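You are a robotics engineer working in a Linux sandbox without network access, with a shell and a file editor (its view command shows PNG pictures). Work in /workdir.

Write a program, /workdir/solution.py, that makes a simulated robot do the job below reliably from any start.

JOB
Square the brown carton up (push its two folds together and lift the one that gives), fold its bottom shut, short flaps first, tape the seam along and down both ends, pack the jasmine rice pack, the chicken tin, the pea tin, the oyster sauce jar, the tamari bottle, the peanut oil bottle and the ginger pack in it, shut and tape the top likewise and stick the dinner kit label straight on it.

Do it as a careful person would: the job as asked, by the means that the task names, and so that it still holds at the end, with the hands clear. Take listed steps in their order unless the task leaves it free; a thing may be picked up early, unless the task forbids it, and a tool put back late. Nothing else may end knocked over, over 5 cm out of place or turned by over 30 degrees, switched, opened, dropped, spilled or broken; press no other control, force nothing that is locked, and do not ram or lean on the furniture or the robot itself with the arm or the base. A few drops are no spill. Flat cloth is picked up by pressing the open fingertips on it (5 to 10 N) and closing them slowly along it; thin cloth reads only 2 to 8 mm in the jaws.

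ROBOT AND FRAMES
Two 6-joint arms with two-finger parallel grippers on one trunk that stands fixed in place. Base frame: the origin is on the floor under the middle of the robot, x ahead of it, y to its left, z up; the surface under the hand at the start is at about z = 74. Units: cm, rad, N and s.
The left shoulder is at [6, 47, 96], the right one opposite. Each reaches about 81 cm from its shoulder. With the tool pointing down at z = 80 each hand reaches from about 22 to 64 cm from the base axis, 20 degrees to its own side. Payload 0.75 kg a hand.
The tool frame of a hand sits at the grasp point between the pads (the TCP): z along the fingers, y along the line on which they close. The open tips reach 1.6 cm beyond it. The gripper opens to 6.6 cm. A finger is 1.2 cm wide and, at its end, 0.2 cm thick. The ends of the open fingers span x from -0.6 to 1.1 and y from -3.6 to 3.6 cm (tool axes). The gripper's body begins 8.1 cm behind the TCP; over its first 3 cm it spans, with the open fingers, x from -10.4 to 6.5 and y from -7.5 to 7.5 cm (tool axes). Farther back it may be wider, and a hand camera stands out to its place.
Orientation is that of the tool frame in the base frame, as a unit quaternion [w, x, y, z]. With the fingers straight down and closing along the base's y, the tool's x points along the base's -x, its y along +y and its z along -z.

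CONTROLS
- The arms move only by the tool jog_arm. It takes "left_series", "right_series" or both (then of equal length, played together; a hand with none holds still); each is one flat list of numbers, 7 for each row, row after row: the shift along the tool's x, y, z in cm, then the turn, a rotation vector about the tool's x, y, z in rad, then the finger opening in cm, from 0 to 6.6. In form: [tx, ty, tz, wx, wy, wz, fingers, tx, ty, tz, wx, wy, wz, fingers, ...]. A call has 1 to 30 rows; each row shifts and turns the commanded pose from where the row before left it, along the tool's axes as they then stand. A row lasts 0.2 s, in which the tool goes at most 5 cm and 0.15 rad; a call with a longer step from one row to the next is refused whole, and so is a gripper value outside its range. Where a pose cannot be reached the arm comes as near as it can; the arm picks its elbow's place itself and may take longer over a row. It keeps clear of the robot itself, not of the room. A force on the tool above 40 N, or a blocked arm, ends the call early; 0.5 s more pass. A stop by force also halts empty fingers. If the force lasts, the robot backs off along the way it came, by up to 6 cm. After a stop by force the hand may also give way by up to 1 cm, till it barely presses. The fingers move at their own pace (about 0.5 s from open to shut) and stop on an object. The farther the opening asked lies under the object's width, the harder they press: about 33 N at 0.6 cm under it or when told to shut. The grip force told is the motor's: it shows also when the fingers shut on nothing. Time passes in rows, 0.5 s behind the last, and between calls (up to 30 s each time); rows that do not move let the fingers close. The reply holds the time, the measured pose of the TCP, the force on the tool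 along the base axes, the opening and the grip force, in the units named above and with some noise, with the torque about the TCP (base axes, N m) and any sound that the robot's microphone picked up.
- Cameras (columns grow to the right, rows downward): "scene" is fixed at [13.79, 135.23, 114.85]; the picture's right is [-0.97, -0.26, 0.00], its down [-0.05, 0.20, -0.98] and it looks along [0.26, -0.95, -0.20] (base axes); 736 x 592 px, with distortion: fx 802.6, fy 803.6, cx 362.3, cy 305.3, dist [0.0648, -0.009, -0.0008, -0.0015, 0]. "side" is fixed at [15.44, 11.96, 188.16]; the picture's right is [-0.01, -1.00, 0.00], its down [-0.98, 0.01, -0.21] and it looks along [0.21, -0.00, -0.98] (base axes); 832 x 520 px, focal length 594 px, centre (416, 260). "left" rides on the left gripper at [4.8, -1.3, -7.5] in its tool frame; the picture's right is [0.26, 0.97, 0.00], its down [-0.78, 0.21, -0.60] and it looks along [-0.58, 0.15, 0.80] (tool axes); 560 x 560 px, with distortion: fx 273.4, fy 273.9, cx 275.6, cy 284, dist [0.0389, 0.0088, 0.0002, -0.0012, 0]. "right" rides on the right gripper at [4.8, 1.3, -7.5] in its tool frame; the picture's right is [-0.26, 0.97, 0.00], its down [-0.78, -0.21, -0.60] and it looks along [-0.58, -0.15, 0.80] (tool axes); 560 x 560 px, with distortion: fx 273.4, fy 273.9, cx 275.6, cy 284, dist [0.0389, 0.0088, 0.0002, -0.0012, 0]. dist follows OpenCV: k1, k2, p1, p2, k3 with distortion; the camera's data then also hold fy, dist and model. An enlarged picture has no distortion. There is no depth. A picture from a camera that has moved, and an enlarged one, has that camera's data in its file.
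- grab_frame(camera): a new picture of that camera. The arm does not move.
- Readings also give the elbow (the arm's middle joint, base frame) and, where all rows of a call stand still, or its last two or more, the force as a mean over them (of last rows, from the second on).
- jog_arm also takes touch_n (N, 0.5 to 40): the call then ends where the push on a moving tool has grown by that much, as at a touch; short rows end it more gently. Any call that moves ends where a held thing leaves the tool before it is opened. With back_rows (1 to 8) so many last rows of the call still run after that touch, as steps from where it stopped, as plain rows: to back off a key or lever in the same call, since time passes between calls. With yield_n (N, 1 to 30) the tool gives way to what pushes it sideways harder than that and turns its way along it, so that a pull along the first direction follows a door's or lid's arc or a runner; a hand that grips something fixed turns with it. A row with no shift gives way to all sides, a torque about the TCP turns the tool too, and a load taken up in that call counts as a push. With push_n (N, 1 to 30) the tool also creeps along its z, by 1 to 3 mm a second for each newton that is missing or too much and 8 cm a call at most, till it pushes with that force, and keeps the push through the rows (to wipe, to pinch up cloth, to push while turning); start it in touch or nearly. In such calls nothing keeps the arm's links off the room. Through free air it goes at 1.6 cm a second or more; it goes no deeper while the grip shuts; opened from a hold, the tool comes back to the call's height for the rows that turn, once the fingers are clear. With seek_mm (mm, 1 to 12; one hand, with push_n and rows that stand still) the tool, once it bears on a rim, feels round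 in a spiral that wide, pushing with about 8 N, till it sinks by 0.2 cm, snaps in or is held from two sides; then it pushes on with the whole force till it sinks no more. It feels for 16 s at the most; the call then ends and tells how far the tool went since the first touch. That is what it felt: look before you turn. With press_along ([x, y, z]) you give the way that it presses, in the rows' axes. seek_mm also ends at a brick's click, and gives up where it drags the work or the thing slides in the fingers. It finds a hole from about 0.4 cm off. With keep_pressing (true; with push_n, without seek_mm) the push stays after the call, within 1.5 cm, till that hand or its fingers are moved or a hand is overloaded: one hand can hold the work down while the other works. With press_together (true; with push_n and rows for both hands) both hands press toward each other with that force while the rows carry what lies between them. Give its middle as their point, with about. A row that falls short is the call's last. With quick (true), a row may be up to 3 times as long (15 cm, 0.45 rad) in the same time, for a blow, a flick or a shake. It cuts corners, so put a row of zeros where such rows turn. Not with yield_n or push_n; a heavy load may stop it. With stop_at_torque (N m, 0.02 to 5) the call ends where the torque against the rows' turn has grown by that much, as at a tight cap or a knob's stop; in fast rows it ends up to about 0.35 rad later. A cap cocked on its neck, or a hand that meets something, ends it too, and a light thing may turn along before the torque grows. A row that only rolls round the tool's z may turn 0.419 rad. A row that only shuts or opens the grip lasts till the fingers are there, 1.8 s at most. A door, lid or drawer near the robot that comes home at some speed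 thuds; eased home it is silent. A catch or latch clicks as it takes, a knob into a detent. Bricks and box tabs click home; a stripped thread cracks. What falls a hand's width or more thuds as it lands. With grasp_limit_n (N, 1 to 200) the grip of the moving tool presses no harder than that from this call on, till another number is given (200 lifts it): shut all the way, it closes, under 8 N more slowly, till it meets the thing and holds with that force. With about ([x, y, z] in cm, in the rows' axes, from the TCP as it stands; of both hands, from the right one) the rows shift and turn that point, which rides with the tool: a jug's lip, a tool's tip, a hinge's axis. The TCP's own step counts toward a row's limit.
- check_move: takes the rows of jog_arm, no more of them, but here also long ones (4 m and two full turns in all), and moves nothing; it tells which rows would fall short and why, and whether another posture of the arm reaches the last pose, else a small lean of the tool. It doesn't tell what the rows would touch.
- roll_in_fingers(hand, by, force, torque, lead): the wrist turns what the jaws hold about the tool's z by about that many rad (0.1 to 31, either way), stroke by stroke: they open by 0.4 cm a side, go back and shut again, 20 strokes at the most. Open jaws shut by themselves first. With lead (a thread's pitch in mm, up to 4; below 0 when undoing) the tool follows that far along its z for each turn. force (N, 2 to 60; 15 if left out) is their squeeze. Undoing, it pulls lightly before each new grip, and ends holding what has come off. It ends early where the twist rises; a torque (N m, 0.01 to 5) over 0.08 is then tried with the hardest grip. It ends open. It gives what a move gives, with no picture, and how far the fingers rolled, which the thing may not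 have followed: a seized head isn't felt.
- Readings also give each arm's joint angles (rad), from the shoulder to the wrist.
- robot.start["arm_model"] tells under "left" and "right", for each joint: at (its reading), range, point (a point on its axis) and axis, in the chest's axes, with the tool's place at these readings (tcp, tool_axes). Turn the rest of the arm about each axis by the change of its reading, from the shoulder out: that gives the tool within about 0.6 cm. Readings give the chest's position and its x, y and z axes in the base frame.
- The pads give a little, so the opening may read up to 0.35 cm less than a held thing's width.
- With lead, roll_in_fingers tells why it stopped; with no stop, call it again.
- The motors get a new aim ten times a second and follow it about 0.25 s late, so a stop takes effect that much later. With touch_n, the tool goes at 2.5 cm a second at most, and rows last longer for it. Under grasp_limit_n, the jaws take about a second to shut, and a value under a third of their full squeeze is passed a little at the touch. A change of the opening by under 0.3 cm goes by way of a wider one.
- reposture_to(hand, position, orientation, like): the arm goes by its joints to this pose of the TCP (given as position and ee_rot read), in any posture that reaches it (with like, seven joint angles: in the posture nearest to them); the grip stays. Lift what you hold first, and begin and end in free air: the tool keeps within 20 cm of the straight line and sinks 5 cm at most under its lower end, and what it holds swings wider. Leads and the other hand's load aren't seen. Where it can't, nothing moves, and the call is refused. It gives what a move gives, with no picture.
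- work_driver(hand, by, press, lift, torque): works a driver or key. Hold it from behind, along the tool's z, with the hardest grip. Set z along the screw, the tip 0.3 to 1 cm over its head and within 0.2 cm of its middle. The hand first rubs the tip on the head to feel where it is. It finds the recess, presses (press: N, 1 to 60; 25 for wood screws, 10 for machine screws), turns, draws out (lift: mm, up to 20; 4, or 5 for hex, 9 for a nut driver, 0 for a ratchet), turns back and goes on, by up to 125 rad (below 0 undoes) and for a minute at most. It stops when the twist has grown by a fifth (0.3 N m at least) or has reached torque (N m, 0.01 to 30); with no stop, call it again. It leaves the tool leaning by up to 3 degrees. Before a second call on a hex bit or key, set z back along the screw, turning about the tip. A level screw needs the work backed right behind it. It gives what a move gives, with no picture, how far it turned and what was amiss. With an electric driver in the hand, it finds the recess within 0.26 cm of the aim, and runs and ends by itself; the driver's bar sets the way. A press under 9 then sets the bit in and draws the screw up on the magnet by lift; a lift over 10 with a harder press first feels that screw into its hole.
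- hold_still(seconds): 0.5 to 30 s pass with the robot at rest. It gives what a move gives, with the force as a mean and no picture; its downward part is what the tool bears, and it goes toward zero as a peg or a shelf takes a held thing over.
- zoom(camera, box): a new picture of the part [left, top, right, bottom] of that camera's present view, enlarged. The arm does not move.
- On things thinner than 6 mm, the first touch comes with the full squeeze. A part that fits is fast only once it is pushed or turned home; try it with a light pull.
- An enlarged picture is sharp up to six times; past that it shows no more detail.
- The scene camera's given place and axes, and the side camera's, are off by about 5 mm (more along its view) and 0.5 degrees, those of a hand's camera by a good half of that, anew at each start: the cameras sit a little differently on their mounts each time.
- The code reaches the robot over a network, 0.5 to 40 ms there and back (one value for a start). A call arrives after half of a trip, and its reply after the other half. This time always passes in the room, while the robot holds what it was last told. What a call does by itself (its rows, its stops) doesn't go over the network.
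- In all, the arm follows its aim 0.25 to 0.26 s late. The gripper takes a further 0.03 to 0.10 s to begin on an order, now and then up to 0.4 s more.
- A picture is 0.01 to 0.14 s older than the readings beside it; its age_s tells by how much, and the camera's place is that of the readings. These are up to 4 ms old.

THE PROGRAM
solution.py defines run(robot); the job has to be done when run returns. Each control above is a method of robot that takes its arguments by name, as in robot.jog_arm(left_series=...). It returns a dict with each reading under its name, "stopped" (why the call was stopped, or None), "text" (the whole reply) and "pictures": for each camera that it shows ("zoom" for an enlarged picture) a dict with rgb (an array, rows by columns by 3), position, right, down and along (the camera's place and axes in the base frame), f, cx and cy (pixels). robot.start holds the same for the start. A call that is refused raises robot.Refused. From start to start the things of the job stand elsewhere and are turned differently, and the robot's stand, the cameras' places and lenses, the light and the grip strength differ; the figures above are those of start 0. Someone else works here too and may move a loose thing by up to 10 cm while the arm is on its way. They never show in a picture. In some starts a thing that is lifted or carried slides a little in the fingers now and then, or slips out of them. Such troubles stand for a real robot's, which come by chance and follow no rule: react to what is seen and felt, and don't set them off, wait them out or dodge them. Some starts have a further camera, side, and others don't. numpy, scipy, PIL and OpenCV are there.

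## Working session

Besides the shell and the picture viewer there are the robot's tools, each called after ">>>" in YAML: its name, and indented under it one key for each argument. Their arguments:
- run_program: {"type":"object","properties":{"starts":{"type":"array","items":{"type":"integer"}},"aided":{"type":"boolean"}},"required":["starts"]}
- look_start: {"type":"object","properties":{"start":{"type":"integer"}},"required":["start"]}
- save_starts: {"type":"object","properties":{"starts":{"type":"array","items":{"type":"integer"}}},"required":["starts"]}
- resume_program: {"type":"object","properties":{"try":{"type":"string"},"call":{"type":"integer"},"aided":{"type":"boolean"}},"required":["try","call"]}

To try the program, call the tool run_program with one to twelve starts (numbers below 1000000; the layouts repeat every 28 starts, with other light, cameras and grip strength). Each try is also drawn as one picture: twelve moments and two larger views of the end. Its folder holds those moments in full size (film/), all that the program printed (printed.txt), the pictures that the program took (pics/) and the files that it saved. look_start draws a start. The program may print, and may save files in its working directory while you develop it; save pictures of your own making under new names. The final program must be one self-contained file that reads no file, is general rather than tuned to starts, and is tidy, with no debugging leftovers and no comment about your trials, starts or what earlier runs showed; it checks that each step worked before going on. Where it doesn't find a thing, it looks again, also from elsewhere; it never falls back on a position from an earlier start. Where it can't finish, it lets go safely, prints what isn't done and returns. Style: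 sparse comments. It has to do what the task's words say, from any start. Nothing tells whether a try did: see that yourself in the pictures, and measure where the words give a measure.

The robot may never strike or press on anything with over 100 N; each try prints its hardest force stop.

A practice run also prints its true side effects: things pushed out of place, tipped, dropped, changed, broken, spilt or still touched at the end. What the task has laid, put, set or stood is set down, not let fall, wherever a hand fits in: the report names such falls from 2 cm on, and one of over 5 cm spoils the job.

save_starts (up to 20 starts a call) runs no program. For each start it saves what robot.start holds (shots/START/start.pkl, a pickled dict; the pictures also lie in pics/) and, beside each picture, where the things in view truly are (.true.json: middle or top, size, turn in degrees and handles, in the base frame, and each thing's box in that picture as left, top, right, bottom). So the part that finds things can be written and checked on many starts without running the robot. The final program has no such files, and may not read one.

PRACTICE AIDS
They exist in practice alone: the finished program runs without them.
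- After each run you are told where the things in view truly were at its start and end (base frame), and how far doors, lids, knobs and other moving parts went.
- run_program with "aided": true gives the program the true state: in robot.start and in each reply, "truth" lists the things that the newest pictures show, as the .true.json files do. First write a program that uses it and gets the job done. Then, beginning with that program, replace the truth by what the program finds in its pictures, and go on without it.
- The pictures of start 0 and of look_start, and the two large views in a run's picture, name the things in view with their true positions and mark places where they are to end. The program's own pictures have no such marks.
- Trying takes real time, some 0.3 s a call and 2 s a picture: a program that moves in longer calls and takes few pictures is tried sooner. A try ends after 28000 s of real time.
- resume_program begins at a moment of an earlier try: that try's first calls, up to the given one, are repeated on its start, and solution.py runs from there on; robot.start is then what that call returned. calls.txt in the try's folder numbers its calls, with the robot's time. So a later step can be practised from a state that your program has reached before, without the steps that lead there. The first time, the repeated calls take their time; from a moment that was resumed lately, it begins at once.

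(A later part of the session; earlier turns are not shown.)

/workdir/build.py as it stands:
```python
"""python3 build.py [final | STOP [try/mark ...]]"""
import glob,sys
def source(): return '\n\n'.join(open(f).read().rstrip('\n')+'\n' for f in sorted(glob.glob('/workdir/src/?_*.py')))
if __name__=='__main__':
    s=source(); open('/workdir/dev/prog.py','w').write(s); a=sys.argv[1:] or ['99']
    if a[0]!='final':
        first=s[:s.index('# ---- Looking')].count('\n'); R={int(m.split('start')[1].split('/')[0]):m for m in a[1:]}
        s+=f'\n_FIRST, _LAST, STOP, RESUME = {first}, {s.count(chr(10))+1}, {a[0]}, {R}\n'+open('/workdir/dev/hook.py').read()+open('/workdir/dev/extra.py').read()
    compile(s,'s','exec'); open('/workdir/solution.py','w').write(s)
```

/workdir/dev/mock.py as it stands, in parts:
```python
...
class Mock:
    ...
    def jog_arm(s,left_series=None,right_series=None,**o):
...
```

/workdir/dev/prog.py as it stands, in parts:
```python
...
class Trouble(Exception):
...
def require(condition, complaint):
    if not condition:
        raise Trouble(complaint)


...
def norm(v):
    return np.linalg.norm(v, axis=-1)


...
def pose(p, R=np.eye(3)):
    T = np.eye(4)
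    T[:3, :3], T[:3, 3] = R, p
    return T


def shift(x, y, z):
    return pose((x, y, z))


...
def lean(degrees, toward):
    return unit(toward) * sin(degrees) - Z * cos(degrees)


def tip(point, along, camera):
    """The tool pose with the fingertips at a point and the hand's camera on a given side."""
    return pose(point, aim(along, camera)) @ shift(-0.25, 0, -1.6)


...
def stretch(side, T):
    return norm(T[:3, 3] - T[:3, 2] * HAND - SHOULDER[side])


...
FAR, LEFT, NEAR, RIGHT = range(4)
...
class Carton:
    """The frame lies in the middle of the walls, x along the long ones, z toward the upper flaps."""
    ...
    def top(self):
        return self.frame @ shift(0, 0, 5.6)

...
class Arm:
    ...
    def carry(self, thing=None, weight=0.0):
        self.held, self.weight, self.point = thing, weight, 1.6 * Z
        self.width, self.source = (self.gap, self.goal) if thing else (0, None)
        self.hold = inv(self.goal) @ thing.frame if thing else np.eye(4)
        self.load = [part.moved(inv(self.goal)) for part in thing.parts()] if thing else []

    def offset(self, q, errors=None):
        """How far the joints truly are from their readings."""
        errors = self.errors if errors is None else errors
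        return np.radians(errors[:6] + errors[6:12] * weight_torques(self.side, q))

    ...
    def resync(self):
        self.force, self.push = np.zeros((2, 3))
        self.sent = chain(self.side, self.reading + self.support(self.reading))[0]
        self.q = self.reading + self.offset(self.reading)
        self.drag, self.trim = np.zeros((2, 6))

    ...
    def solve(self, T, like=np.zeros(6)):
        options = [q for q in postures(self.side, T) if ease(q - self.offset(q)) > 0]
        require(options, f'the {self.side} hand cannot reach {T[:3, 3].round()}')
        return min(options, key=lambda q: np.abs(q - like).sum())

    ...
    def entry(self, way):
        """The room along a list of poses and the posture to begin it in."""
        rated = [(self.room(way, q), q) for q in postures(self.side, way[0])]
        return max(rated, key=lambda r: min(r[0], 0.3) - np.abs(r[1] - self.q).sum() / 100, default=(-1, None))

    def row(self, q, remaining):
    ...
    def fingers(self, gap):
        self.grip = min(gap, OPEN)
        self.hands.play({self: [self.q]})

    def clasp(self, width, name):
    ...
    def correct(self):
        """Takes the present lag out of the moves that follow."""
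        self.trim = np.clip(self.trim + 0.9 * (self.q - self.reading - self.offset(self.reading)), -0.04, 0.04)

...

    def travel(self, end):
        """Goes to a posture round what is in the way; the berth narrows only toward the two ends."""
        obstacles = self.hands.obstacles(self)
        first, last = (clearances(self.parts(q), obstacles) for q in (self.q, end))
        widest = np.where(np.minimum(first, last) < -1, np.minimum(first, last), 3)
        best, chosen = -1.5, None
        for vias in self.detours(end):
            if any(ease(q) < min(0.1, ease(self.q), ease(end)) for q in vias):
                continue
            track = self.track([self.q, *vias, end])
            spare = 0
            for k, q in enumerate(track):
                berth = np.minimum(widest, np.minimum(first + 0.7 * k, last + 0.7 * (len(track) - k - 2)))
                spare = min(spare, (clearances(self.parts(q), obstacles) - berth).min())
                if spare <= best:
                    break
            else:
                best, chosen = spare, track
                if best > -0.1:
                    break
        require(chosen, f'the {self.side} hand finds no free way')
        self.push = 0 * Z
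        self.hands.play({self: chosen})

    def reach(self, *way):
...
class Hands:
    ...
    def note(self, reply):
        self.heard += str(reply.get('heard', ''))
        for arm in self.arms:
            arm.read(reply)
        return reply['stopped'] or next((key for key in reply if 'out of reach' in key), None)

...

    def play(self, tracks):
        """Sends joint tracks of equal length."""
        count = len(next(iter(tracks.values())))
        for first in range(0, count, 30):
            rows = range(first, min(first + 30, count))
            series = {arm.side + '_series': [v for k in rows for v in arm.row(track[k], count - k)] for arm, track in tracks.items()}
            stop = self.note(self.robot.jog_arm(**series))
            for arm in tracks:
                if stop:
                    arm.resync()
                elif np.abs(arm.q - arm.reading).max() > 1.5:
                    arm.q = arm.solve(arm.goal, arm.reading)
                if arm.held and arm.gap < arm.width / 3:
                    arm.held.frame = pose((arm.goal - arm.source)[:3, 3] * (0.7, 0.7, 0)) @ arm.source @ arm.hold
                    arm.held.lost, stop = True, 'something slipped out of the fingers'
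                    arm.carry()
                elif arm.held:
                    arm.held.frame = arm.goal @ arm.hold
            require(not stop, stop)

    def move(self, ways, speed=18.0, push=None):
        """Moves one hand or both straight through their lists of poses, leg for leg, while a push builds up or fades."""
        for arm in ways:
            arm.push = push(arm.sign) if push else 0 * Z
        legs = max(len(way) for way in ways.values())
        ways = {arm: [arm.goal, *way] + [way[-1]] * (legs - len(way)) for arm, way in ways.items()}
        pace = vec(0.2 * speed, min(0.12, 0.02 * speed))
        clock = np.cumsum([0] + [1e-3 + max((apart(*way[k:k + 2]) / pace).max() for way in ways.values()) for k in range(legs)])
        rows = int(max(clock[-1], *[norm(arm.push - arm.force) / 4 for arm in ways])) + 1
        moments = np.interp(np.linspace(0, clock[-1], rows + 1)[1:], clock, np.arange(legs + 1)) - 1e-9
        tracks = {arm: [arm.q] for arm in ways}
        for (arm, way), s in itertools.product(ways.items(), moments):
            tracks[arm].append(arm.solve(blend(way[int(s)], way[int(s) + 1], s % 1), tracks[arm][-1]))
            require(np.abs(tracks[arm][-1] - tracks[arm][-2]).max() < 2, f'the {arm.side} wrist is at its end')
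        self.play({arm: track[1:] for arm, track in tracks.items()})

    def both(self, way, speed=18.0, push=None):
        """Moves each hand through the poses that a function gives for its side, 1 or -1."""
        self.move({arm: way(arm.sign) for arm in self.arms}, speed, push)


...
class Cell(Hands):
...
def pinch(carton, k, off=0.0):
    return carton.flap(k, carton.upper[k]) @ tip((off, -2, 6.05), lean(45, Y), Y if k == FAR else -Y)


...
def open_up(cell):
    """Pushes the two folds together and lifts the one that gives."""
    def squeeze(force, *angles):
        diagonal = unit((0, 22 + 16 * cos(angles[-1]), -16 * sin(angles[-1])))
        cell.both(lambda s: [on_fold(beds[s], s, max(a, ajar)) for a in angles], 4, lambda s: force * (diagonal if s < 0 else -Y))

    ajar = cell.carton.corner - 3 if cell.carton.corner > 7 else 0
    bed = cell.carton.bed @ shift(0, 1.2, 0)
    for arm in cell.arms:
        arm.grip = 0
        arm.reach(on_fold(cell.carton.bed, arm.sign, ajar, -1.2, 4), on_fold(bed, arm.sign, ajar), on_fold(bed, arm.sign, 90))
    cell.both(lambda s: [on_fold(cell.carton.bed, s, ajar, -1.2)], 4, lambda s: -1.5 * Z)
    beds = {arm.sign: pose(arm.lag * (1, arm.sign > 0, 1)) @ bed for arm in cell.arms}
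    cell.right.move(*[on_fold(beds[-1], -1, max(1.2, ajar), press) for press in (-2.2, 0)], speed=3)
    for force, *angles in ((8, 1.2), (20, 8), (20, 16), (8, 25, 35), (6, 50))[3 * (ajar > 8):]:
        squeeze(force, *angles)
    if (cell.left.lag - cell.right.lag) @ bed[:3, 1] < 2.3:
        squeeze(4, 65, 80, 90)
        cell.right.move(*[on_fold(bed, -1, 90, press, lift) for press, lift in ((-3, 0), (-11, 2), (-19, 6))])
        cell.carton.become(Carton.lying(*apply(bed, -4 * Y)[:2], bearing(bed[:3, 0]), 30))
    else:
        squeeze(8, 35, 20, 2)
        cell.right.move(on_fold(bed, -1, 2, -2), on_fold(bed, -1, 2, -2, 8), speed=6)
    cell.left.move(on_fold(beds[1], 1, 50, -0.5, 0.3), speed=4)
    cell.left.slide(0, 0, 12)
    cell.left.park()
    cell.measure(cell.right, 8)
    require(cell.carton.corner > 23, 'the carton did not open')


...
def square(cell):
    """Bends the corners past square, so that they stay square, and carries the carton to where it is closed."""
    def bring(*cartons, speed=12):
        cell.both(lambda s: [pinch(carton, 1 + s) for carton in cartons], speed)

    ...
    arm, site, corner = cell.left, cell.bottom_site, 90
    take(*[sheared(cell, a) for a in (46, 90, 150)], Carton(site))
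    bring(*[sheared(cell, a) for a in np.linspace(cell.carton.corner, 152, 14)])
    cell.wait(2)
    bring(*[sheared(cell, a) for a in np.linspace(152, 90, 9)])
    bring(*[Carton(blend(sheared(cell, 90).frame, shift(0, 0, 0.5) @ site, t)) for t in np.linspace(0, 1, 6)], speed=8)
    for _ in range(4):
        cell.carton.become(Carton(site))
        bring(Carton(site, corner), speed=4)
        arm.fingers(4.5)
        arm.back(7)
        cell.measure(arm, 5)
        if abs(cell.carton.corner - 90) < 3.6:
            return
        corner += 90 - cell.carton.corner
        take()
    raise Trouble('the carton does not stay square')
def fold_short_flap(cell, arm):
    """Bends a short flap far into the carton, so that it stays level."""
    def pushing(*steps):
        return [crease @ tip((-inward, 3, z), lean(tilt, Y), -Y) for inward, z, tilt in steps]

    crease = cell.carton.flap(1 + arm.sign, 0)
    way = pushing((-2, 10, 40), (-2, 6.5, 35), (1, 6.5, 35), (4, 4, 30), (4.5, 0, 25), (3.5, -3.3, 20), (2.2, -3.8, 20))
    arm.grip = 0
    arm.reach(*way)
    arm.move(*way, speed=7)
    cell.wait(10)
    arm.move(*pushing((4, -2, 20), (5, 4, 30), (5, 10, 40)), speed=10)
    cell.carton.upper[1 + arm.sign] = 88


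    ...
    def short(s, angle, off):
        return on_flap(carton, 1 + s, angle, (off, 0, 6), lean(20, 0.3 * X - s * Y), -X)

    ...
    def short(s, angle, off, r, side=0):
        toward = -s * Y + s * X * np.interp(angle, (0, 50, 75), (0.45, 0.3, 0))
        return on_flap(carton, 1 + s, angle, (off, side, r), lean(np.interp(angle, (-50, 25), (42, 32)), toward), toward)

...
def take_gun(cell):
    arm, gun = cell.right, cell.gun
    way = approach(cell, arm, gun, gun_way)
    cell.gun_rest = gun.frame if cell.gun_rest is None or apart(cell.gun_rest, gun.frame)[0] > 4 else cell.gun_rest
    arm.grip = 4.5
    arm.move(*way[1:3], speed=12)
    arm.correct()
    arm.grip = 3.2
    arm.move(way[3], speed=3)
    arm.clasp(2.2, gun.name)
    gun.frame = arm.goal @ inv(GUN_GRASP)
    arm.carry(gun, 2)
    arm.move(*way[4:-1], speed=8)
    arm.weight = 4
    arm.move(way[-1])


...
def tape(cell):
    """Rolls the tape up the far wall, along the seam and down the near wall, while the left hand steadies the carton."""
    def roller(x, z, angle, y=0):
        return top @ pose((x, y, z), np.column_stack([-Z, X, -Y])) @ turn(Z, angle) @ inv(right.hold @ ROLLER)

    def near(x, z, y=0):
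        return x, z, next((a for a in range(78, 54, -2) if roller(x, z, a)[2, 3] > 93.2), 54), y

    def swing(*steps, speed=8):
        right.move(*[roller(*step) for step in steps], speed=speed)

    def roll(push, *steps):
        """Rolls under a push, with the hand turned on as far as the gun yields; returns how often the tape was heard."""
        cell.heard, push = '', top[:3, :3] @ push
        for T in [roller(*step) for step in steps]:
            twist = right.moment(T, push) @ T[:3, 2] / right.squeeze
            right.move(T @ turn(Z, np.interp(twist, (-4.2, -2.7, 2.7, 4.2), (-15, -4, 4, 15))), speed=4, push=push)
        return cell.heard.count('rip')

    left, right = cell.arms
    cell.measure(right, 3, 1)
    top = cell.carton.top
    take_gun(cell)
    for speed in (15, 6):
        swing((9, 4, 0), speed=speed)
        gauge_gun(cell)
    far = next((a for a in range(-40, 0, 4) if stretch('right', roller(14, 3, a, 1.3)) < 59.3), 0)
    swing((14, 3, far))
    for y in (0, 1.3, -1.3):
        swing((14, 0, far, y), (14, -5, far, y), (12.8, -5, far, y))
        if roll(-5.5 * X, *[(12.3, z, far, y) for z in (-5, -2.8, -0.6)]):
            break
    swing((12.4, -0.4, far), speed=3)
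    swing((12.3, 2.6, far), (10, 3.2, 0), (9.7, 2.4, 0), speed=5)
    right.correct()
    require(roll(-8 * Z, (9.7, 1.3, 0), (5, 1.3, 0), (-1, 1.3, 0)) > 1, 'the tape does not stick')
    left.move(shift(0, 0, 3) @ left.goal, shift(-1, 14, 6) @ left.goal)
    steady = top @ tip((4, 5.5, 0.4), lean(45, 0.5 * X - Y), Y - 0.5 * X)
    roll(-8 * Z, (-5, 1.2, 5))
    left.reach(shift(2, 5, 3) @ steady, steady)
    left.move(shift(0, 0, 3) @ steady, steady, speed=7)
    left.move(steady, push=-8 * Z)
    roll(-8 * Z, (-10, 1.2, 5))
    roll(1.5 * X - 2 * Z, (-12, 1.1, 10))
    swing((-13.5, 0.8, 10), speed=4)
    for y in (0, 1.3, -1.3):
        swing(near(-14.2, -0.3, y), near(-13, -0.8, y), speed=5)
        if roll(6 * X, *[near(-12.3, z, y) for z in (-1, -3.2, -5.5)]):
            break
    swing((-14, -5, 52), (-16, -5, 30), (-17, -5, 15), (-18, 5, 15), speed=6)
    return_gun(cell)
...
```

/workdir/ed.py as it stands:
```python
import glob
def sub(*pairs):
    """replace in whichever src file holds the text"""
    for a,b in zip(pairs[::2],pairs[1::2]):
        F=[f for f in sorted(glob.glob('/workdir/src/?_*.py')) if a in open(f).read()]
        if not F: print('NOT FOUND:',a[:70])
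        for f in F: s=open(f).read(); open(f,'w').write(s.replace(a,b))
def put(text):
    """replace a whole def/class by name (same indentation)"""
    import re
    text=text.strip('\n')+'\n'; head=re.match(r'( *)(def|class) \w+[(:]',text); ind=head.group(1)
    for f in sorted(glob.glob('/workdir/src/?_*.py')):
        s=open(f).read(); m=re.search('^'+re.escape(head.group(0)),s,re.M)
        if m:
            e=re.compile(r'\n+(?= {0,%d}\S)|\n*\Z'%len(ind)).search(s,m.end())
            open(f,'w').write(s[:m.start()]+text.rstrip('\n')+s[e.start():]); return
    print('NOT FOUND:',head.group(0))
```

```bash
cd /workdir; cat src/a_kin.py; cat src/f_groceries.py
```

```text
"""Sets up a carton, packs a dinner kit in it, tapes it shut and labels it."""
import contextlib
import itertools

import cv2
import numpy as np
from scipy.spatial.transform import Rotation

X, Y, Z = np.eye(3)
TABLE = 74.0
OPEN = 6.6
SIDES = ('left', 'right')


class Trouble(Exception):
    pass


def require(condition, complaint):
    if not condition:
        raise Trouble(complaint)


# ---- Geometry ----

def vec(*values):
    return np.array(values, float)


def norm(v):
    return np.linalg.norm(v, axis=-1)


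def unit(v):
    v = np.asarray(v, float)
    return v / (norm(v)[..., None] + 1e-12)


def sin(degrees):
    return np.sin(np.radians(degrees))


def cos(degrees):
    return np.cos(np.radians(degrees))


def wrap(angle, period=2 * np.pi):
    return (angle + period / 2) % period - period / 2


def heading(degrees):
    return vec(cos(degrees), sin(degrees), 0)


def bearing(v):
    return np.degrees(np.arctan2(v[1], v[0]))


def rot(v):
    return cv2.Rodrigues(np.array(v, float))[0]


def rotvec(R):
    return Rotation.from_matrix(R).as_rotvec()


def pose(p, R=np.eye(3)):
    T = np.eye(4)
    T[:3, :3], T[:3, 3] = R, p
    return T


def shift(x, y, z):
    return pose((x, y, z))


def turn(axis, degrees):
    return pose(0, rot(unit(axis) * np.radians(degrees)))


def spot(x, y, z, yaw):
    return shift(x, y, z) @ turn(Z, yaw)


def inv(T):
    return pose(-T[:3, :3].T @ T[:3, 3], T[:3, :3].T)


def apply(T, points):
    return np.asarray(points, float) @ T[:3, :3].T + T[:3, 3]


def blend(A, B, t):
    return pose(A[:3, 3] + t * (B[:3, 3] - A[:3, 3]), A[:3, :3] @ rot(t * rotvec(A[:3, :3].T @ B[:3, :3])))


def apart(A, B):
    """The distance and the angle between two poses."""
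    return norm(A[:3, 3] - B[:3, 3]), np.arccos(np.clip(((A[:3, :3] * B[:3, :3]).sum() - 1) / 2, -1, 1))


def aim(z, x):
    z = unit(z)
    x = unit(x - z * np.dot(x, z))
    return np.column_stack([x, np.cross(z, x), z])


def lean(degrees, toward):
    return unit(toward) * sin(degrees) - Z * cos(degrees)


def tip(point, along, camera):
    """The tool pose with the fingertips at a point and the hand's camera on a given side."""
    return pose(point, aim(along, camera)) @ shift(-0.25, 0, -1.6)


# ---- Kinematics ----

SHOULDER = {'left': vec(6, 47, 96), 'right': vec(6, -47, 96)}
UPPER, KINK, FORE, HAND = 30.58, 0.196, 30.0, 19.98
LOW = vec(-3.05, -1.81, 0.45, -3.05, -1.83, -3.05)
HIGH = vec(3.05, 1.22, 2.8, 3.05, 2.19, 3.05)


def chain(side, q):
    """The tool pose, and a point on each joint's axis with its direction."""
    R0 = rot(Z * q[0])
    elbow = SHOULDER[side] + R0 @ rot(Y * (q[1] + KINK))[:, 2] * UPPER
    R2 = R0 @ rot(Y * (q[1] + q[2]))
    wrist = elbow + R2[:, 2] * FORE
    R3 = R2 @ rot(Z * q[3])
    R = R3 @ rot(Y * q[4]) @ rot(Z * q[5])
    points = np.array([SHOULDER[side], SHOULDER[side], elbow, wrist, wrist, wrist])
    axes = np.array([Z, R0[:, 1], R0[:, 1], R2[:, 2], R3[:, 1], R[:, 2]])
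    return pose(wrist + R[:, 2] * HAND, R), points, axes


def jacobian(side, q):
    T, points, axes = chain(side, q)
    return np.vstack([np.cross(axes, T[:3, 3] - points).T, axes.T])


def stretch(side, T):
    return norm(T[:3, 3] - T[:3, 2] * HAND - SHOULDER[side])


def postures(side, T):
    """Both wrist postures for a tool pose; none when it is out of reach."""
    w = T[:3, 3] - T[:3, 2] * HAND - SHOULDER[side]
    d = norm(w)
    if not 12 < d < UPPER + FORE - 0.3:
        return []
    bend = np.arccos((d * d - UPPER ** 2 - FORE ** 2) / (2 * UPPER * FORE))
    q0 = np.arctan2(w[1], w[0])
    q1 = np.arccos(w[2] / d) - np.arctan2(FORE * np.sin(bend), UPPER + FORE * np.cos(bend)) - KINK
    q2 = bend + KINK
    W = (rot(Z * q0) @ rot(Y * (q1 + q2))).T @ T[:3, :3]
    q3, q4, q5 = np.arctan2(W[1, 2], W[0, 2]), np.arccos(np.clip(W[2, 2], -1, 1)), np.arctan2(W[2, 1], -W[2, 0])
    return [vec(q0, q1, q2, q3, q4, q5), vec(q0, q1, q2, wrap(q3 + np.pi), -q4, wrap(q5 + np.pi))]


def weight_torques(side, q):
    T, points, axes = chain(side, q)
    masses = ((0.8, 0.35 * points[1] + 0.65 * points[2], 2), (0.75, 0.4 * points[2] + 0.6 * points[3], 3),
              (1.0, points[3] + 9 * T[:3, 2], 6))
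    torque = np.zeros(6)
    for mass, centre, n in masses:
        arm = centre - points[:n]
        torque[:n] += 0.0981 * mass * (arm[:, 0] * axes[:n, 1] - arm[:, 1] * axes[:n, 0])
    return torque


def ease(q):
    return min((q - LOW).min(), (HIGH - q).min())
# ---- Groceries ----

SLOTS = ((-7, -2.1, 0), (6.3, 3.1, 0), (7, -3.4, 0), (1.6, -0.6, 0), (-7.3, 3.8, 0), (-0.9, -5, 0), (-1.3, 4.6, 90))


def slot(cell, thing, carton):
    x, y, yaw = SLOTS[cell.groceries.index(thing)]
    return carton.frame @ spot(x, y, -5.1, yaw)


def holds(arm, thing, frame, obstacles, slack=2, rise=5):
    """For each tilt and width of grip, the room that it leaves round a thing and the best tool pose."""
    best = {}
    for tilt, azimuth in itertools.product(range(0, 90 if thing.fallen else 41, 8), range(0, 360, 10 if thing.round else 90)):
        T = frame @ turn(Z, azimuth) @ tip((0.8 * sin(tilt), 0, thing.height - min(1.9, 0.66 * thing.head[0])), lean(tilt, X), -X)
        width = thing.head[1 - azimuth // 90 % 2]
        spare = 59.7 - max(stretch(arm.side, shift(0, 0, z) @ T) for z in (0, rise))
        for q in postures(arm.side, T)[:1] if spare > 0 else []:
            gap = clearance(hand_parts(T, min(OPEN, width + slack)), obstacles + FURNITURE) + 0.5
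            room = min(2, spare, gap, 10 * ease(q), 10 * q[4] - 2, 1.5 * (OPEN - width)) - tilt / 200 - abs(q[5]) / 20
            if room > best.get((tilt, width), [-1])[0]:
                best[tilt, width] = room, T
    return best


def common(here, there):
    """The room, the width and the two tool poses of the best grip that suits two places."""
    options = [(min(here[key][0], there[key][0]), key[1], here[key][1], there[key][1]) for key in here if key in there]
    return max(options, key=lambda option: option[0], default=(-1, None, None, None))


def pick(cell, arm, thing, there):
    """Takes a grocery up in a grip that suits its destination; returns the tool pose for that."""
    for _ in range(5):
        room, width, T, end = common(holds(arm, thing, thing.frame, cell.loose(thing)), there)
        require(room > -0.3, f'the {thing.name} cannot be grasped')
        grasp, hover = inv(thing.frame) @ T, shift(0, 0, 2) @ T @ shift(0, 0, -7)
        arm.grip = OPEN
        arm.reach(arm.within_reach(hover), shift(0, 0, 3) @ T, T)
        if cell.sight(thing, arm) < 1.5:
            arm.move(shift(0, 0, 5) @ thing.frame @ grasp, shift(0, 0, 3) @ thing.frame @ grasp, speed=12)
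            if cell.sight(thing, arm) < 1:
                arm.grip = min(OPEN, width + 2)
                arm.correct()
                arm.move(shift(0, 0, 2.4) @ thing.frame @ grasp, thing.frame @ grasp, speed=5)
                arm.clasp(width, thing.name)
                arm.carry(thing, 1.2)
                end = end @ pose(arm.lag @ arm.goal[:3, :3] * (1, 0, 1))
                arm.slide(0, 0, 5, speed=10)
                return end
    raise Trouble(f'the {thing.name} does not stay in its place')


def place(arm, T, rise):
    arm.reach(shift(0, 0, rise) @ T, T)
    arm.slide(0, 0, -2, speed=8)
    arm.correct()
    arm.move(shift(0, 0, 0.15) @ T, speed=7)
    arm.carry()
    arm.fingers(arm.gap + 0.9)
    arm.slide(0, 0, rise, speed=10)


def slot_holds(cell, thing, carton):
    earlier = cell.groceries[:cell.groceries.index(thing)]
    inside = [part for other in earlier for part in other.shape(slot(cell, other, carton))]
    options = holds(cell.left, thing, slot(cell, thing, carton), carton.parts() + inside, 0.7, 13)
    most = common(options, options)[0]
    return {key: (room + max(0, 1.1 - most), T) for key, (room, T) in options.items() if room > min(0.5, most - 0.35)}


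def free_spots(cell, thing, avoid, rest):
    """Places on the table for a grocery, from the left edge inward."""
    others, rated, foot = cell.loose(thing, cell.carton), [], thing.parts()[0]
    radius = thing.height / 2 if rest[2, 2] < 0.5 else foot.half[0] if foot.curved else 0.9 * norm(foot.half[:2])
    for x, y in itertools.product(np.arange(cell.front + 4.5, 62, 1.5), np.arange(min(cell.edge - 4, 54), -15, -1.5)):
        body = [drum(shift(x, y, TABLE), radius, 0, thing.height, None)]
        gap = clearance(body, others)
        if gap > 1.3 and clearance(body, avoid) > 0:
            rated.append((2 * min(gap, 2.5) + y / 3 - x / 12, x, y))
    return [shift(x, y, TABLE) for _, x, y in sorted(rated, reverse=True)]


def set_aside(cell, arm, thing, avoid, onward=None, rest=np.eye(4)):
    """Puts a grocery on a free spot from which the left hand can take it on; False if there is none."""
    obstacles = cell.loose(thing)
    here = holds(arm, thing, thing.frame, obstacles)
    spots = free_spots(cell, thing, avoid, rest)
    for need in (0.8, 0):
        for ground in spots if common(here, here)[0] > need else []:
            outward = [bearing(ground[:3, 3] - SHOULDER[side]) for side in ('left', arm.side)]
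            for frame in [ground @ turn(Z, yaw) @ rest for yaw in np.linspace(*outward, 1 if thing.round or arm is cell.left else 3)]:
                there = holds(arm, thing, frame, obstacles)
                later = there if arm is cell.left else holds(cell.left, thing, frame, obstacles)
                if min(common(here, there)[0], common(later, onward or later)[0]) > need:
                    cell.other(arm).park()
                    place(arm, pick(cell, arm, thing, there), 5)
                    return True
    return False


def make_handy(cell, thing, carton, avoid):
    """Moves a grocery that is in the way or cannot be packed from where it stands; False while that is still so."""
    onward = slot_holds(cell, thing, carton)
    if clearance(thing.parts(), avoid) > 0 and common(holds(cell.left, thing, thing.frame, cell.loose(thing)), onward)[0] > 0.45:
        return True
    return set_aside(cell, cell.left, thing, avoid, onward)


def hand_over(cell, thing):
    here = holds(cell.left, thing, thing.frame, [])
    return common(here, here)[0] <= 0 and set_aside(cell, cell.right, thing, cell.carton.parts())


def stand_again(cell, thing):
    """Stands a fallen grocery up, if need be after laying it where that can be done."""
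    for _ in range(3):
        if thing.fallen:
            moves = itertools.product((np.eye(4), *thing.sides), cell.arms)
            require(any(set_aside(cell, arm, thing, cell.carton.parts(), None, rest) for rest, arm in moves), f'the {thing.name} lies out of reach')


def pack(cell, thing):
    cell.right.park()
    cell.measure(cell.left, 1, 8)
    if not make_handy(cell, thing, cell.carton, cell.carton.parts()):
        hand_over(cell, thing)
        raise Trouble(f'the {thing.name} stands out of reach')
    place(cell.left, pick(cell, cell.left, thing, slot_holds(cell, thing, cell.carton)), 13)
```

```bash
cd /workdir; grep -h -E "out of reach|!!" runs/072_*/log.txt | cut -c1-420 | head -20
```

```text
   !! 366 stopped in row 8 (left hand): the held thing left the tool; the commanded pose is now the measured one
   !! 550 stopped in row 6 (right hand): the force on the tool passed its limit at 40 N (the readings are from after the stop); the commanded pose is now the measured one
   !! 281 stopped in row 6 (right hand): the force on the tool passed its limit at 40 N (the readings are from after the stop); the commanded pose is now the measured one
   !! 212 stopped in row 8 (right hand): the force on the tool passed its limit at 40 N (the readings are from after the stop); the commanded pose is now the measured one
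   !! 99 stopped in row 8 (left hand): the held thing left the tool; the commanded pose is now the measured one
   -- 371 {'left hand out of reach, approached as far as the arm can': "row 17 (row 17: the arm can't take that pose from this posture; short by 1.8 cm and 0.087 rad)"}
  RETRY 371 left hand out of reach, approached as far as the arm can [('<lambda>', 1739), ('pack', 1195), ('pick', 1105)]
   -- 537 {'left hand out of reach, approached as far as the arm can': "row 9 (row 9: the arm can't take that pose from this posture; short by 1.5 cm and 0.07 rad)"}
FAIL 19 tape the top Trouble('left hand out of reach, approached as far as the arm can') [('tape', 1646), ('reach', 571), ('travel', 565), ('play', 617), ('require', 21)]
   -- 524 {'right hand out of reach, approached as far as the arm can': "row 17 (row 17: the arm can't take that pose from this posture; short by 1.2 cm and 0.07 rad)"}
FAIL 19 tape the top Trouble('right hand out of reach, approached as far as the arm can') [('measure', 1043), ('look', 943), ('travel', 565), ('play', 617), ('require', 21)]
   !! 100 stopped in row 3 (left hand): the held thing left the tool; the commanded pose is now the measured one
   !! 225 stopped in row 14 (left hand): the force on the tool passed its limit at 40 N (the readings are from after the stop); the commanded pose is now the measured one
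```

```bash
cd /workdir; cp -r src src_072; cat > /tmp/e1.py <<'EOF'
import sys; sys.path.insert(0,'/workdir')
from ed import *
sub("""key=lambda r: min(r[0], 0.3) - np.abs(r[1] - self.q).sum() / 100""","""key=lambda r: min(r[0], 0.15) - np.abs(r[1] - self.q).sum() / 200""",
"""    def travel(self, end):
        \"\"\"Goes to a posture round""","""    def route(self, end):
        \"\"\"A track to a posture round""",
"""        self.push = 0 * Z
        self.hands.play({self: chosen})
""","""        return chosen

    def travel(self, end):
        self.push = 0 * Z
        require(any(self.hands.play({self: self.route(end)}) for _ in range(3)), f'the {self.side} hand is held up')
""",
"""        self.hands.play({self: [self.q]})
""","""        self.hands.follow({self: [self.q]})
""",
"""        self.play({arm: track[1:] for arm, track in tracks.items()})
""","""        self.follow({arm: track[1:] for arm, track in tracks.items()})
""")
put('''
    def play(self, tracks):
        """Sends joint tracks of equal length; False if the robot stopped short."""
        count = len(next(iter(tracks.values())))
        for first in range(0, count, 30):
            rows = range(first, min(first + 30, count))
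            series = {arm.side + '_series': [v for k in rows for v in arm.row(track[k], count - k)] for arm, track in tracks.items()}
            stop = self.note(self.robot.jog_arm(**series))
            for arm in tracks if stop else []:
                arm.resync()
            for arm in self.arms:
                arm.check_load()
            if stop:
                return False
        return True

    def follow(self, tracks):
        """Plays tracks, and goes on more slowly after a stop, which the joints' friction alone can cause."""
        pushes = {arm: arm.push for arm in tracks}
        for _ in range(3):
            for arm in tracks:
                arm.push = pushes[arm]
            if self.play(tracks):
                return
            done = sum(norm(np.array(track) - arm.q) for arm, track in tracks.items()).argmin()
            tracks = {arm: [q for pair in zip([arm.q, *track[done:]], track[done:]) for q in np.linspace(*pair, 3)[1:]]
                      for arm, track in tracks.items()}
        raise Trouble('a hand is held up')
''')
sub("""    def offset(self, q, errors=None):""","""    def check_load(self):
        if self.held and self.gap < self.width / 3:
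            self.held.frame = pose((self.goal - self.source)[:3, 3] * (0.7, 0.7, 0)) @ self.source @ self.hold
            self.held.lost = True
            self.carry()
            raise Trouble('something slipped out of the fingers')
        if self.held:
            self.held.frame = self.goal @ self.hold

    def offset(self, q, errors=None):""")
# square
sub("tip((off, -2, 6.05), lean(45, Y), Y if k == FAR else -Y)","tip((off, -2 if k == FAR else 0.5, 6.05), lean(45, Y), Y if k == FAR else -Y)",
"""    def bring(*cartons, speed=12):
        cell.both(lambda s: [pinch(carton, 1 + s) for carton in cartons], speed)""","""    def bring(*cartons, speed=12, lift=1.3):
        cell.both(lambda s: [shift(0, 0, lift) @ pinch(carton, 1 + s) for carton in cartons], speed)""",
"bring(Carton(site, corner), speed=4)","bring(Carton(site, corner), speed=4, lift=0)",
"(3.5, -3.3, 20), (2.2, -3.8, 20))","(3.5, -3.3, 20), (1.85 + 0.35 * arm.sign, -4, 20))",
"for force, *angles in ((8, 1.2),","for force, *angles in ((8, 0.4),")
# tape
sub("arm.weight = 4\n","arm.weight = 3.2\n",
"""    def roller(x, z, angle, y=0):
        return top @ pose((x, y, z),""","""    def roller(x, z, angle):
        return top @ pose((x, 0, z),""",
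"""    def near(x, z, y=0):
        return x, z, next((a for a in range(78, 54, -2) if roller(x, z, a)[2, 3] > 93.2), 54), y
""","""    def near(x, z):
        steepest = np.interp(right.squeeze, (21, 30), (78, 68))
        return x, z, next((a for a in np.arange(steepest, 54, -2) if roller(x, z, a)[2, 3] > 93.2), 54)
""",
"""        cell.heard, push = '', top[:3, :3] @ push
""","""        push = top[:3, :3] @ push
""",
"np.interp(twist, (-4.2, -2.7, 2.7, 4.2), (-15, -4, 4, 15))","np.sign(twist) * np.interp(abs(twist), (0, 2.1, 3.2, 4.2), (0, 8, 18, 24))",
"return cell.heard.count('rip')\n","return cell.heard.split('snap')[-1].count('rip')\n",
"range(-40, 0, 4) if stretch('right', roller(14, 3, a, 1.3)) < 59.3","range(-46, 0, 3) if stretch('right', roller(14, 3, a)) < 59",
"""    for y in (0, 1.3, -1.3):
        swing((14, 0, far, y), (14, -5, far, y), (12.8, -5, far, y))
        if roll(-5.5 * X, *[(12.3, z, far, y) for z in (-5, -2.8, -0.6)]):
            break
    swing((12.4, -0.4, far), speed=3)
    swing((12.3, 2.6, far), (10, 3.2, 0), (9.7, 2.4, 0), speed=5)
    right.correct()
    require(roll(-8 * Z, (9.7, 1.3, 0), (5, 1.3, 0), (-1, 1.3, 0)) > 1, 'the tape does not stick')
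""","""    cell.heard = ''
    for force in (6, 7.5, 9):
        swing((14, 0, far), (14, -4, far), (12.8, -4, far))
        if roll(-force * X, *[(12.3, z, far) for z in (-4, -1.4, 1.2)]) > 1:
            break
    swing((12.4, 2.8, far), (10, 3.2, -6), (10.1, 2.4, -6), speed=4)
    right.correct()
    cell.heard = ''
    require(roll(-8 * Z, (10.1, 1.3, -6), (5, 1.3, -6), (-1, 1.3, 0)) > 1, 'the tape does not stick')
""",
"roll(-8 * Z, (-10, 1.2, 5))","roll(-8 * Z, (-9.6, 1.2, 5))",
"""    for y in (0, 1.3, -1.3):
        swing(near(-14.2, -0.3, y), near(-13, -0.8, y), speed=5)
        if roll(6 * X, *[near(-12.3, z, y) for z in (-1, -3.2, -5.5)]):
            break
""","""    for force in (6, 7.5, 9):
        swing(near(-14.2, -0.3), near(-13, -1.1), speed=5)
        right.correct()
        cell.heard = ''
        if roll(force * X, *[near(-12.3, z) for z in (-1.1, -3, -4.8)]):
            break
""")
EOF
python3 /tmp/e1.py; grep -h -B0 "held thing left" runs/0[5-7]*/log.txt | wc -l; for f in $(grep -l "held thing left" runs/0[5-7]*/log.txt); do echo $f $(grep -E "^# m|held thing" $f | grep -B1 "held thing" | cut -c1-60 | tr '\n' ' '); done; grep -h moved runs/0[6-7]*/log.txt | awk '$5>2 || $5=="inf"' | head -30
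```

```text
14
runs/060_start3/log.txt # m13 call 345 t 621 real 996 pack the pea tin !! 358 stopped in row 4 (left hand): the held thing left FAIL 13 pack the oyster sauce jar Trouble('stopped in row 4
runs/064_start20/log.txt # m1 call 74 t 119 real 187 find everything !! 99 stopped in row 8 (left hand): the held thing left t
runs/064_start3/log.txt # m1 call 74 t 114 real 175 find everything !! 169 stopped in row 8 (left hand): the held thing left
runs/064_start5/log.txt # m1 call 74 t 119 real 184 find everything !! 113 stopped in row 4 (left hand): the held thing left
runs/072_start16/log.txt # m11 call 352 t 641 real 1624 spread the top flaps !! 366 stopped in row 8 (left hand): the held thing left
runs/072_start3/log.txt # m1 call 74 t 116 real 265 find everything !! 99 stopped in row 8 (left hand): the held thing left t
runs/072_start9/log.txt # m1 call 75 t 123 real 270 find everything !! 100 stopped in row 3 (left hand): the held thing left
  sight 140 q0.71 moved inf ging(0.1,-0.4)-1
  sight 149 q0.40 moved inf ging(0.1,-0.4)-1
  sight 158 q0.31 moved inf ging(0.1,-0.3)-2
  sight 167 q0.33 moved inf ging(0.1,-0.3)-2
  sight 176 q0.29 moved inf ging(0.2,-0.4)-2
  sight 144 q0.23 moved inf chic(0.3,0.5)
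  sight 156 q0.24 moved inf chic(0.2,0.6)
  sight 168 q0.25 moved inf chic(0.2,0.6)
  sight 180 q0.29 moved inf chic(0.1,0.6)
  sight 192 q0.25 moved inf chic(0.3,0.5)
  sight 100 q0.13 moved inf pea (0.2,0.3)
  sight 112 q0.11 moved inf pea (0.1,0.4)
  sight 110 q0.10 moved inf chic(-0.2,-0.2) TILT4
  sight 180 q0.37 moved inf ging(-0.3,0.4)-2
  sight 102 q0.21 moved inf oyst(0.0,0.3)
  sight 100 q0.06 moved inf chic(-0.6,0.0)
```

```bash
cd /workdir; cat dev/vt.py; cat dev/tp.py; sed -n 1,400p src/b_shapes.py | sed -n '95,215p'
```

```text
"""offline vision test helpers"""
import sys,pickle,time,os; sys.path[:0]=['/workdir','/workdir/dev']
import build; open('/workdir/dev/prog.py','w').write(build.source())
from prog import *
np.set_printoptions(precision=2,suppress=True,linewidth=200)
class A:
    gap=6.6
    def __init__(s,side): s.side=side; s.errors=np.zeros(18)
    def offset(s,q,e): return np.radians(e[:6]+e[6:12]*weight_torques(s.side,q))
def survey(s,errors=None):
    D,T=pickle.load(open(f'/workdir/data/survey{s}.pkl','rb')); arms={k:A(k) for k in SIDES}; P=[]
    if errors is not None: arms['left'].errors,arms['right'].errors=errors[:18],errors[18:36]
    for k,d,q in D:
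        arms[k].reading=q[k]; o=SIDES[k=='left']; P.append(Picture(d,arms[k],arm_parts(o,q[o],6.6)))
    return P,T
def draw(p,parts,im=None,col=(0,255,0)):
    im=p.rgb.copy() if im is None else im
    for u in Outline(p,parts,2).pixels: im[tuple(np.clip(np.rint(u[::-1]).astype(int),0,559))]=col
    return im
def crop(p,im,at,size,out=240):
    u=p.project(np.array(at)); r=max(10,p.focal[0]*size/norm(at-p.place[:3,3])); M=np.array([[out/2/r,0,out/2-u[0]*out/2/r],[0,out/2/r,out/2-u[1]*out/2/r]])
    return cv2.warpAffine(im,M,(out,out),flags=cv2.INTER_LINEAR)
def sheet(ims,cols,f='/workdir/v/a.jpg'):
    ims=ims+[ims[0]*0]*(-len(ims)%cols); cv2.imwrite(f,np.vstack([np.hstack(ims[i:i+cols]) for i in range(0,len(ims),cols)])[...,::-1],[1,92])
STARTS=(1,9,14,15,16,20,21,25)
def tpose(T,n): t=T[n]; return spot(*t['centre'][:2],74,t['yaw']+90*('label' in n))
import prog,glob
class U(pickle.Unpickler):
    def persistent_load(s,n): return getattr(prog,n,None)
def _pset(p,d): vars(p).update(d,rgb=np.ascontiguousarray(cv2.imdecode(d['rgb'],1)[...,::-1]),clear=cv2.imdecode(d['clear'],0))
Picture.__setstate__=_pset
def load(f): return U(open(f if f[0]=='/' else f'/workdir/runs/{f}.pk','rb')).load()
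def pics(run,word=''): return [p for p in map(load,sorted(glob.glob(f'/workdir/runs/{run}/p[0-9]*.pk'))) if word in p.where]
def small(im,n=330): return cv2.resize(im,(n,n),interpolation=cv2.INTER_AREA)
"""tp.py run... : the tape check pictures"""
from vt import *
ims=[]
for r in sys.argv[1:]:
  for d in sorted(glob.glob(f'/workdir/runs/{r}*')):
    r=d.split('/')[-1]
    for p in pics(r,'tape_gaps'):
        t=p.truth.get('brown carton'); 
        c=np.array(t['centre']); n=heading(t['yaw']+90); c=c+8*n; c[2]+=4
        im=crop(p,p.rgb,c,17,300); cv2.putText(im,f'{r} {p.n}',(3,14),0,.5,(255,255,0),1); ims.append(im)
sheet(ims,min(6,len(ims)))


FURNITURE = [block((-30, -70, 60), (18.7, 70, 84)), block((20, -120, 60), (120, 120, TABLE))]
FURNITURE += [drum(pose(SHOULDER[side]), 8, -14, 4, None) for side in SIDES]
OUTSKIRTS = [block((65, -120, TABLE), (120, 120, 110))] + [block((15, 58 * s, TABLE), (65, 120 * s, 88)) for s in (-1, 1)]
UNSEEN = block((20, -70, TABLE), (90, 70, 86))

FAR, LEFT, NEAR, RIGHT = range(4)
BOARD = 0.32


class Carton:
    """The frame lies in the middle of the walls, x along the long ones, z toward the upper flaps."""

    def __init__(self, frame, corner=90.0, upper=(0, 0, 0, 0), lower=0.0):
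        self.frame, self.corner, self.upper, self.lower = frame, corner, vec(*upper), lower

    @staticmethod
    def lying(x, y, yaw, corner=2.0):
        middle = pose((0, -8 * cos(corner), BOARD + 8 * sin(corner)), np.column_stack([Y, -Z, -X]))
        return Carton(spot(x, y, TABLE, yaw) @ middle, corner)

    def become(self, other):
        vars(self).update(vars(other))

    @property
    def top(self):
        return self.frame @ shift(0, 0, 5.6)

    @property
    def yaw(self):
        return bearing(self.frame[:3, 0])

    @property
    def bed(self):
        """The spot on the table under the lowest wall while the carton lies."""
        return spot(*self.wall(LEFT)[:2, 3], TABLE, self.yaw - 90)

    def wall(self, k):
        """The middle of a wall, x pointing out."""
        short = spot(11, 0, 0, self.corner - 90)
        long = spot(8 * cos(self.corner), 8 * sin(self.corner), 0, 90)
        return self.frame @ turn(Z, 180 * (k // 2)) @ (long if k % 2 else short) @ shift(BOARD / 2, 0, 0)

    def flap(self, k, angle, end=1):
        """The middle of a flap's crease, z along the flap when it is folded in by the angle."""
        return self.wall(k) @ turn(X, 90 - 90 * end) @ shift(0, 0, 5.6 if k % 2 else 5.25) @ turn(Y, -angle)

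    def parts(self):
        parts, t = [], BOARD / 2
        for k in range(4):
            w, h = (11, 5.6) if k % 2 else (8, 5.25)
            parts.append(Part(self.wall(k), (-t, -w, -h), (t, w, h), 'brown'))
            for frame in (self.flap(k, self.upper[k]), self.flap(k, self.lower, -1)):
                parts.append(Part(frame, (-t, 0.3 - w, 0), (t, w - 0.3, 7.97), 'brown'))
        return parts


def pack_shape(length, width, height, colour):
    return lambda T: [Part(T, (-length / 2, -width / 2, 0), (length / 2, width / 2, height), colour)]


def round_shape(*bands):
    """Bands of (radius, top, colour) from the foot up."""
    bottoms = [0] + [top for _, top, _ in bands]
    return lambda T: [drum(T, radius, bottom, top, colour) for bottom, (radius, top, colour) in zip(bottoms, bands)]


def gun_shape(T):
    roll = T @ shift(4.15, 1.1, 0)
    return [drum(roll, 5.25, 0.5, 5.2, 'amber'), drum(roll, 3.6, 5.2, 5.3, 'red'),
            Part(T, (-15.35, -2.7, 1.6), (-2, -0.7, 4.2), 'red'), drum(T @ shift(14.1, -5, 0), 1.25, 0.3, 5.5, 'black')]


def tape_shape(T):
    """The tape on the gun, from the roll to the roller."""
    roller = T @ spot(14.1, -5, 0, -12)
    return [gun_shape(T)[0], drum(roller, 1.3, 0.5, 5.3, 'amber'), Part(roller, (-9, -1.3, 0.5), (0, 0, 5.3), 'amber')]


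def label_shape(T):
    return [Part(T, (-5.7, -3.8, -0.02), (2.5, 3.8, 0.02), 'white'), Part(T, (2.5, -3.8, -0.02), (5.7, 3.8, 0.02), 'red')]


def feeder_shape(T):
    return label_shape(T @ shift(0, 0, 7.5)) + [Part(T, (-3.5, -5.8, 0), (8, 5.8, 7.2), 'black')]


SHAPES = {
    'jasmine rice pack': pack_shape(5.6, 4, 8.8, 'rust'),
    'chicken tin': round_shape((2.7, 5.75, 'yellow'), (2.7, 6, 'metal')),
    'pea tin': round_shape((2.7, 7.15, 'green'), (2.7, 7.4, 'metal')),
    'oyster sauce jar': round_shape((2.3, 3.8, 'blue'), (2.1, 5.1, 'sauce'), (2, 6.6, 'blue')),
    'tamari bottle': round_shape((2, 4.9, 'red'), (1.9, 6, 'sauce'), (1, 7.4, 'sauce'), (1.1, 9, 'red')),
    'peanut oil bottle': round_shape((1.8, 4.3, 'black'), (1.7, 5.3, 'amber'), (1, 6.4, 'amber'), (1.1, 8, 'black')),
    'ginger pack': pack_shape(4.4, 3, 6, 'purple'),
    'tape gun': gun_shape,
    'label feeder': feeder_shape}


class Thing:
    """Something loose, with its frame under its foot."""

    def __init__(self, name):
        self.name, self.frame, self.lost = name, None, False
        parts = self.shape(np.eye(4))
        self.height, self.head = parts[-1].frame[2, 3] + parts[-1].half[2], 2 * parts[-1].half[:2]
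        self.round = all(part.curved for part in parts)
        self.yaws = [0] if self.round else range(0, 180, 30) if len(parts) == 1 else range(0, 360, 15)
        self.fallen_yaws = range(-110, 70 if len(parts) < 3 else 250, 20)
        self.sides = [shift(self.height / 2, 0, parts[0].half[k]) @ turn(Y, -90) @ turn(Z, 90 * k) for k in range(2 - self.round)]

    @property
    def fallen(self):
        return self.frame is not None and self.frame[2, 2] < 0.5

    def shape(self, frame):
        return SHAPES[self.name](frame)

    def parts(self):
        return [] if self.frame is None else self.shape(self.frame)
```

```bash
cd /workdir; cat > /tmp/e2.py <<'EOF'
import sys; sys.path.insert(0,'/workdir')
from ed import *
sub("""            for arm in tracks if stop else []:
                arm.resync()
""","""            for arm in tracks:
                if stop:
                    arm.resync()
                elif np.abs(arm.q - arm.reading).max() > 1.5:
                    arm.q = arm.solve(arm.goal, arm.reading)
""")
EOF
python3 /tmp/e2.py; cd dev; python3 tp.py 072; python3 -c "
import cv2; print(cv2.imread('/workdir/v/a.jpg').shape)"; grep -H '  tape ' ../runs/07[0-2]*/log.txt
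```

```text
(600, 1800, 3)
../runs/070_start7/log.txt:  tape 300067787988868887999 000000333 999999600 2
../runs/072_start16/log.txt:  tape 001088998899899999999 000001444 999999999 2
../runs/072_start7/log.txt:  tape 653000000024677877778 344444444 997000000 1
../runs/072_start8/log.txt:  tape 440049987888999999999 433333344 000000000 1
```

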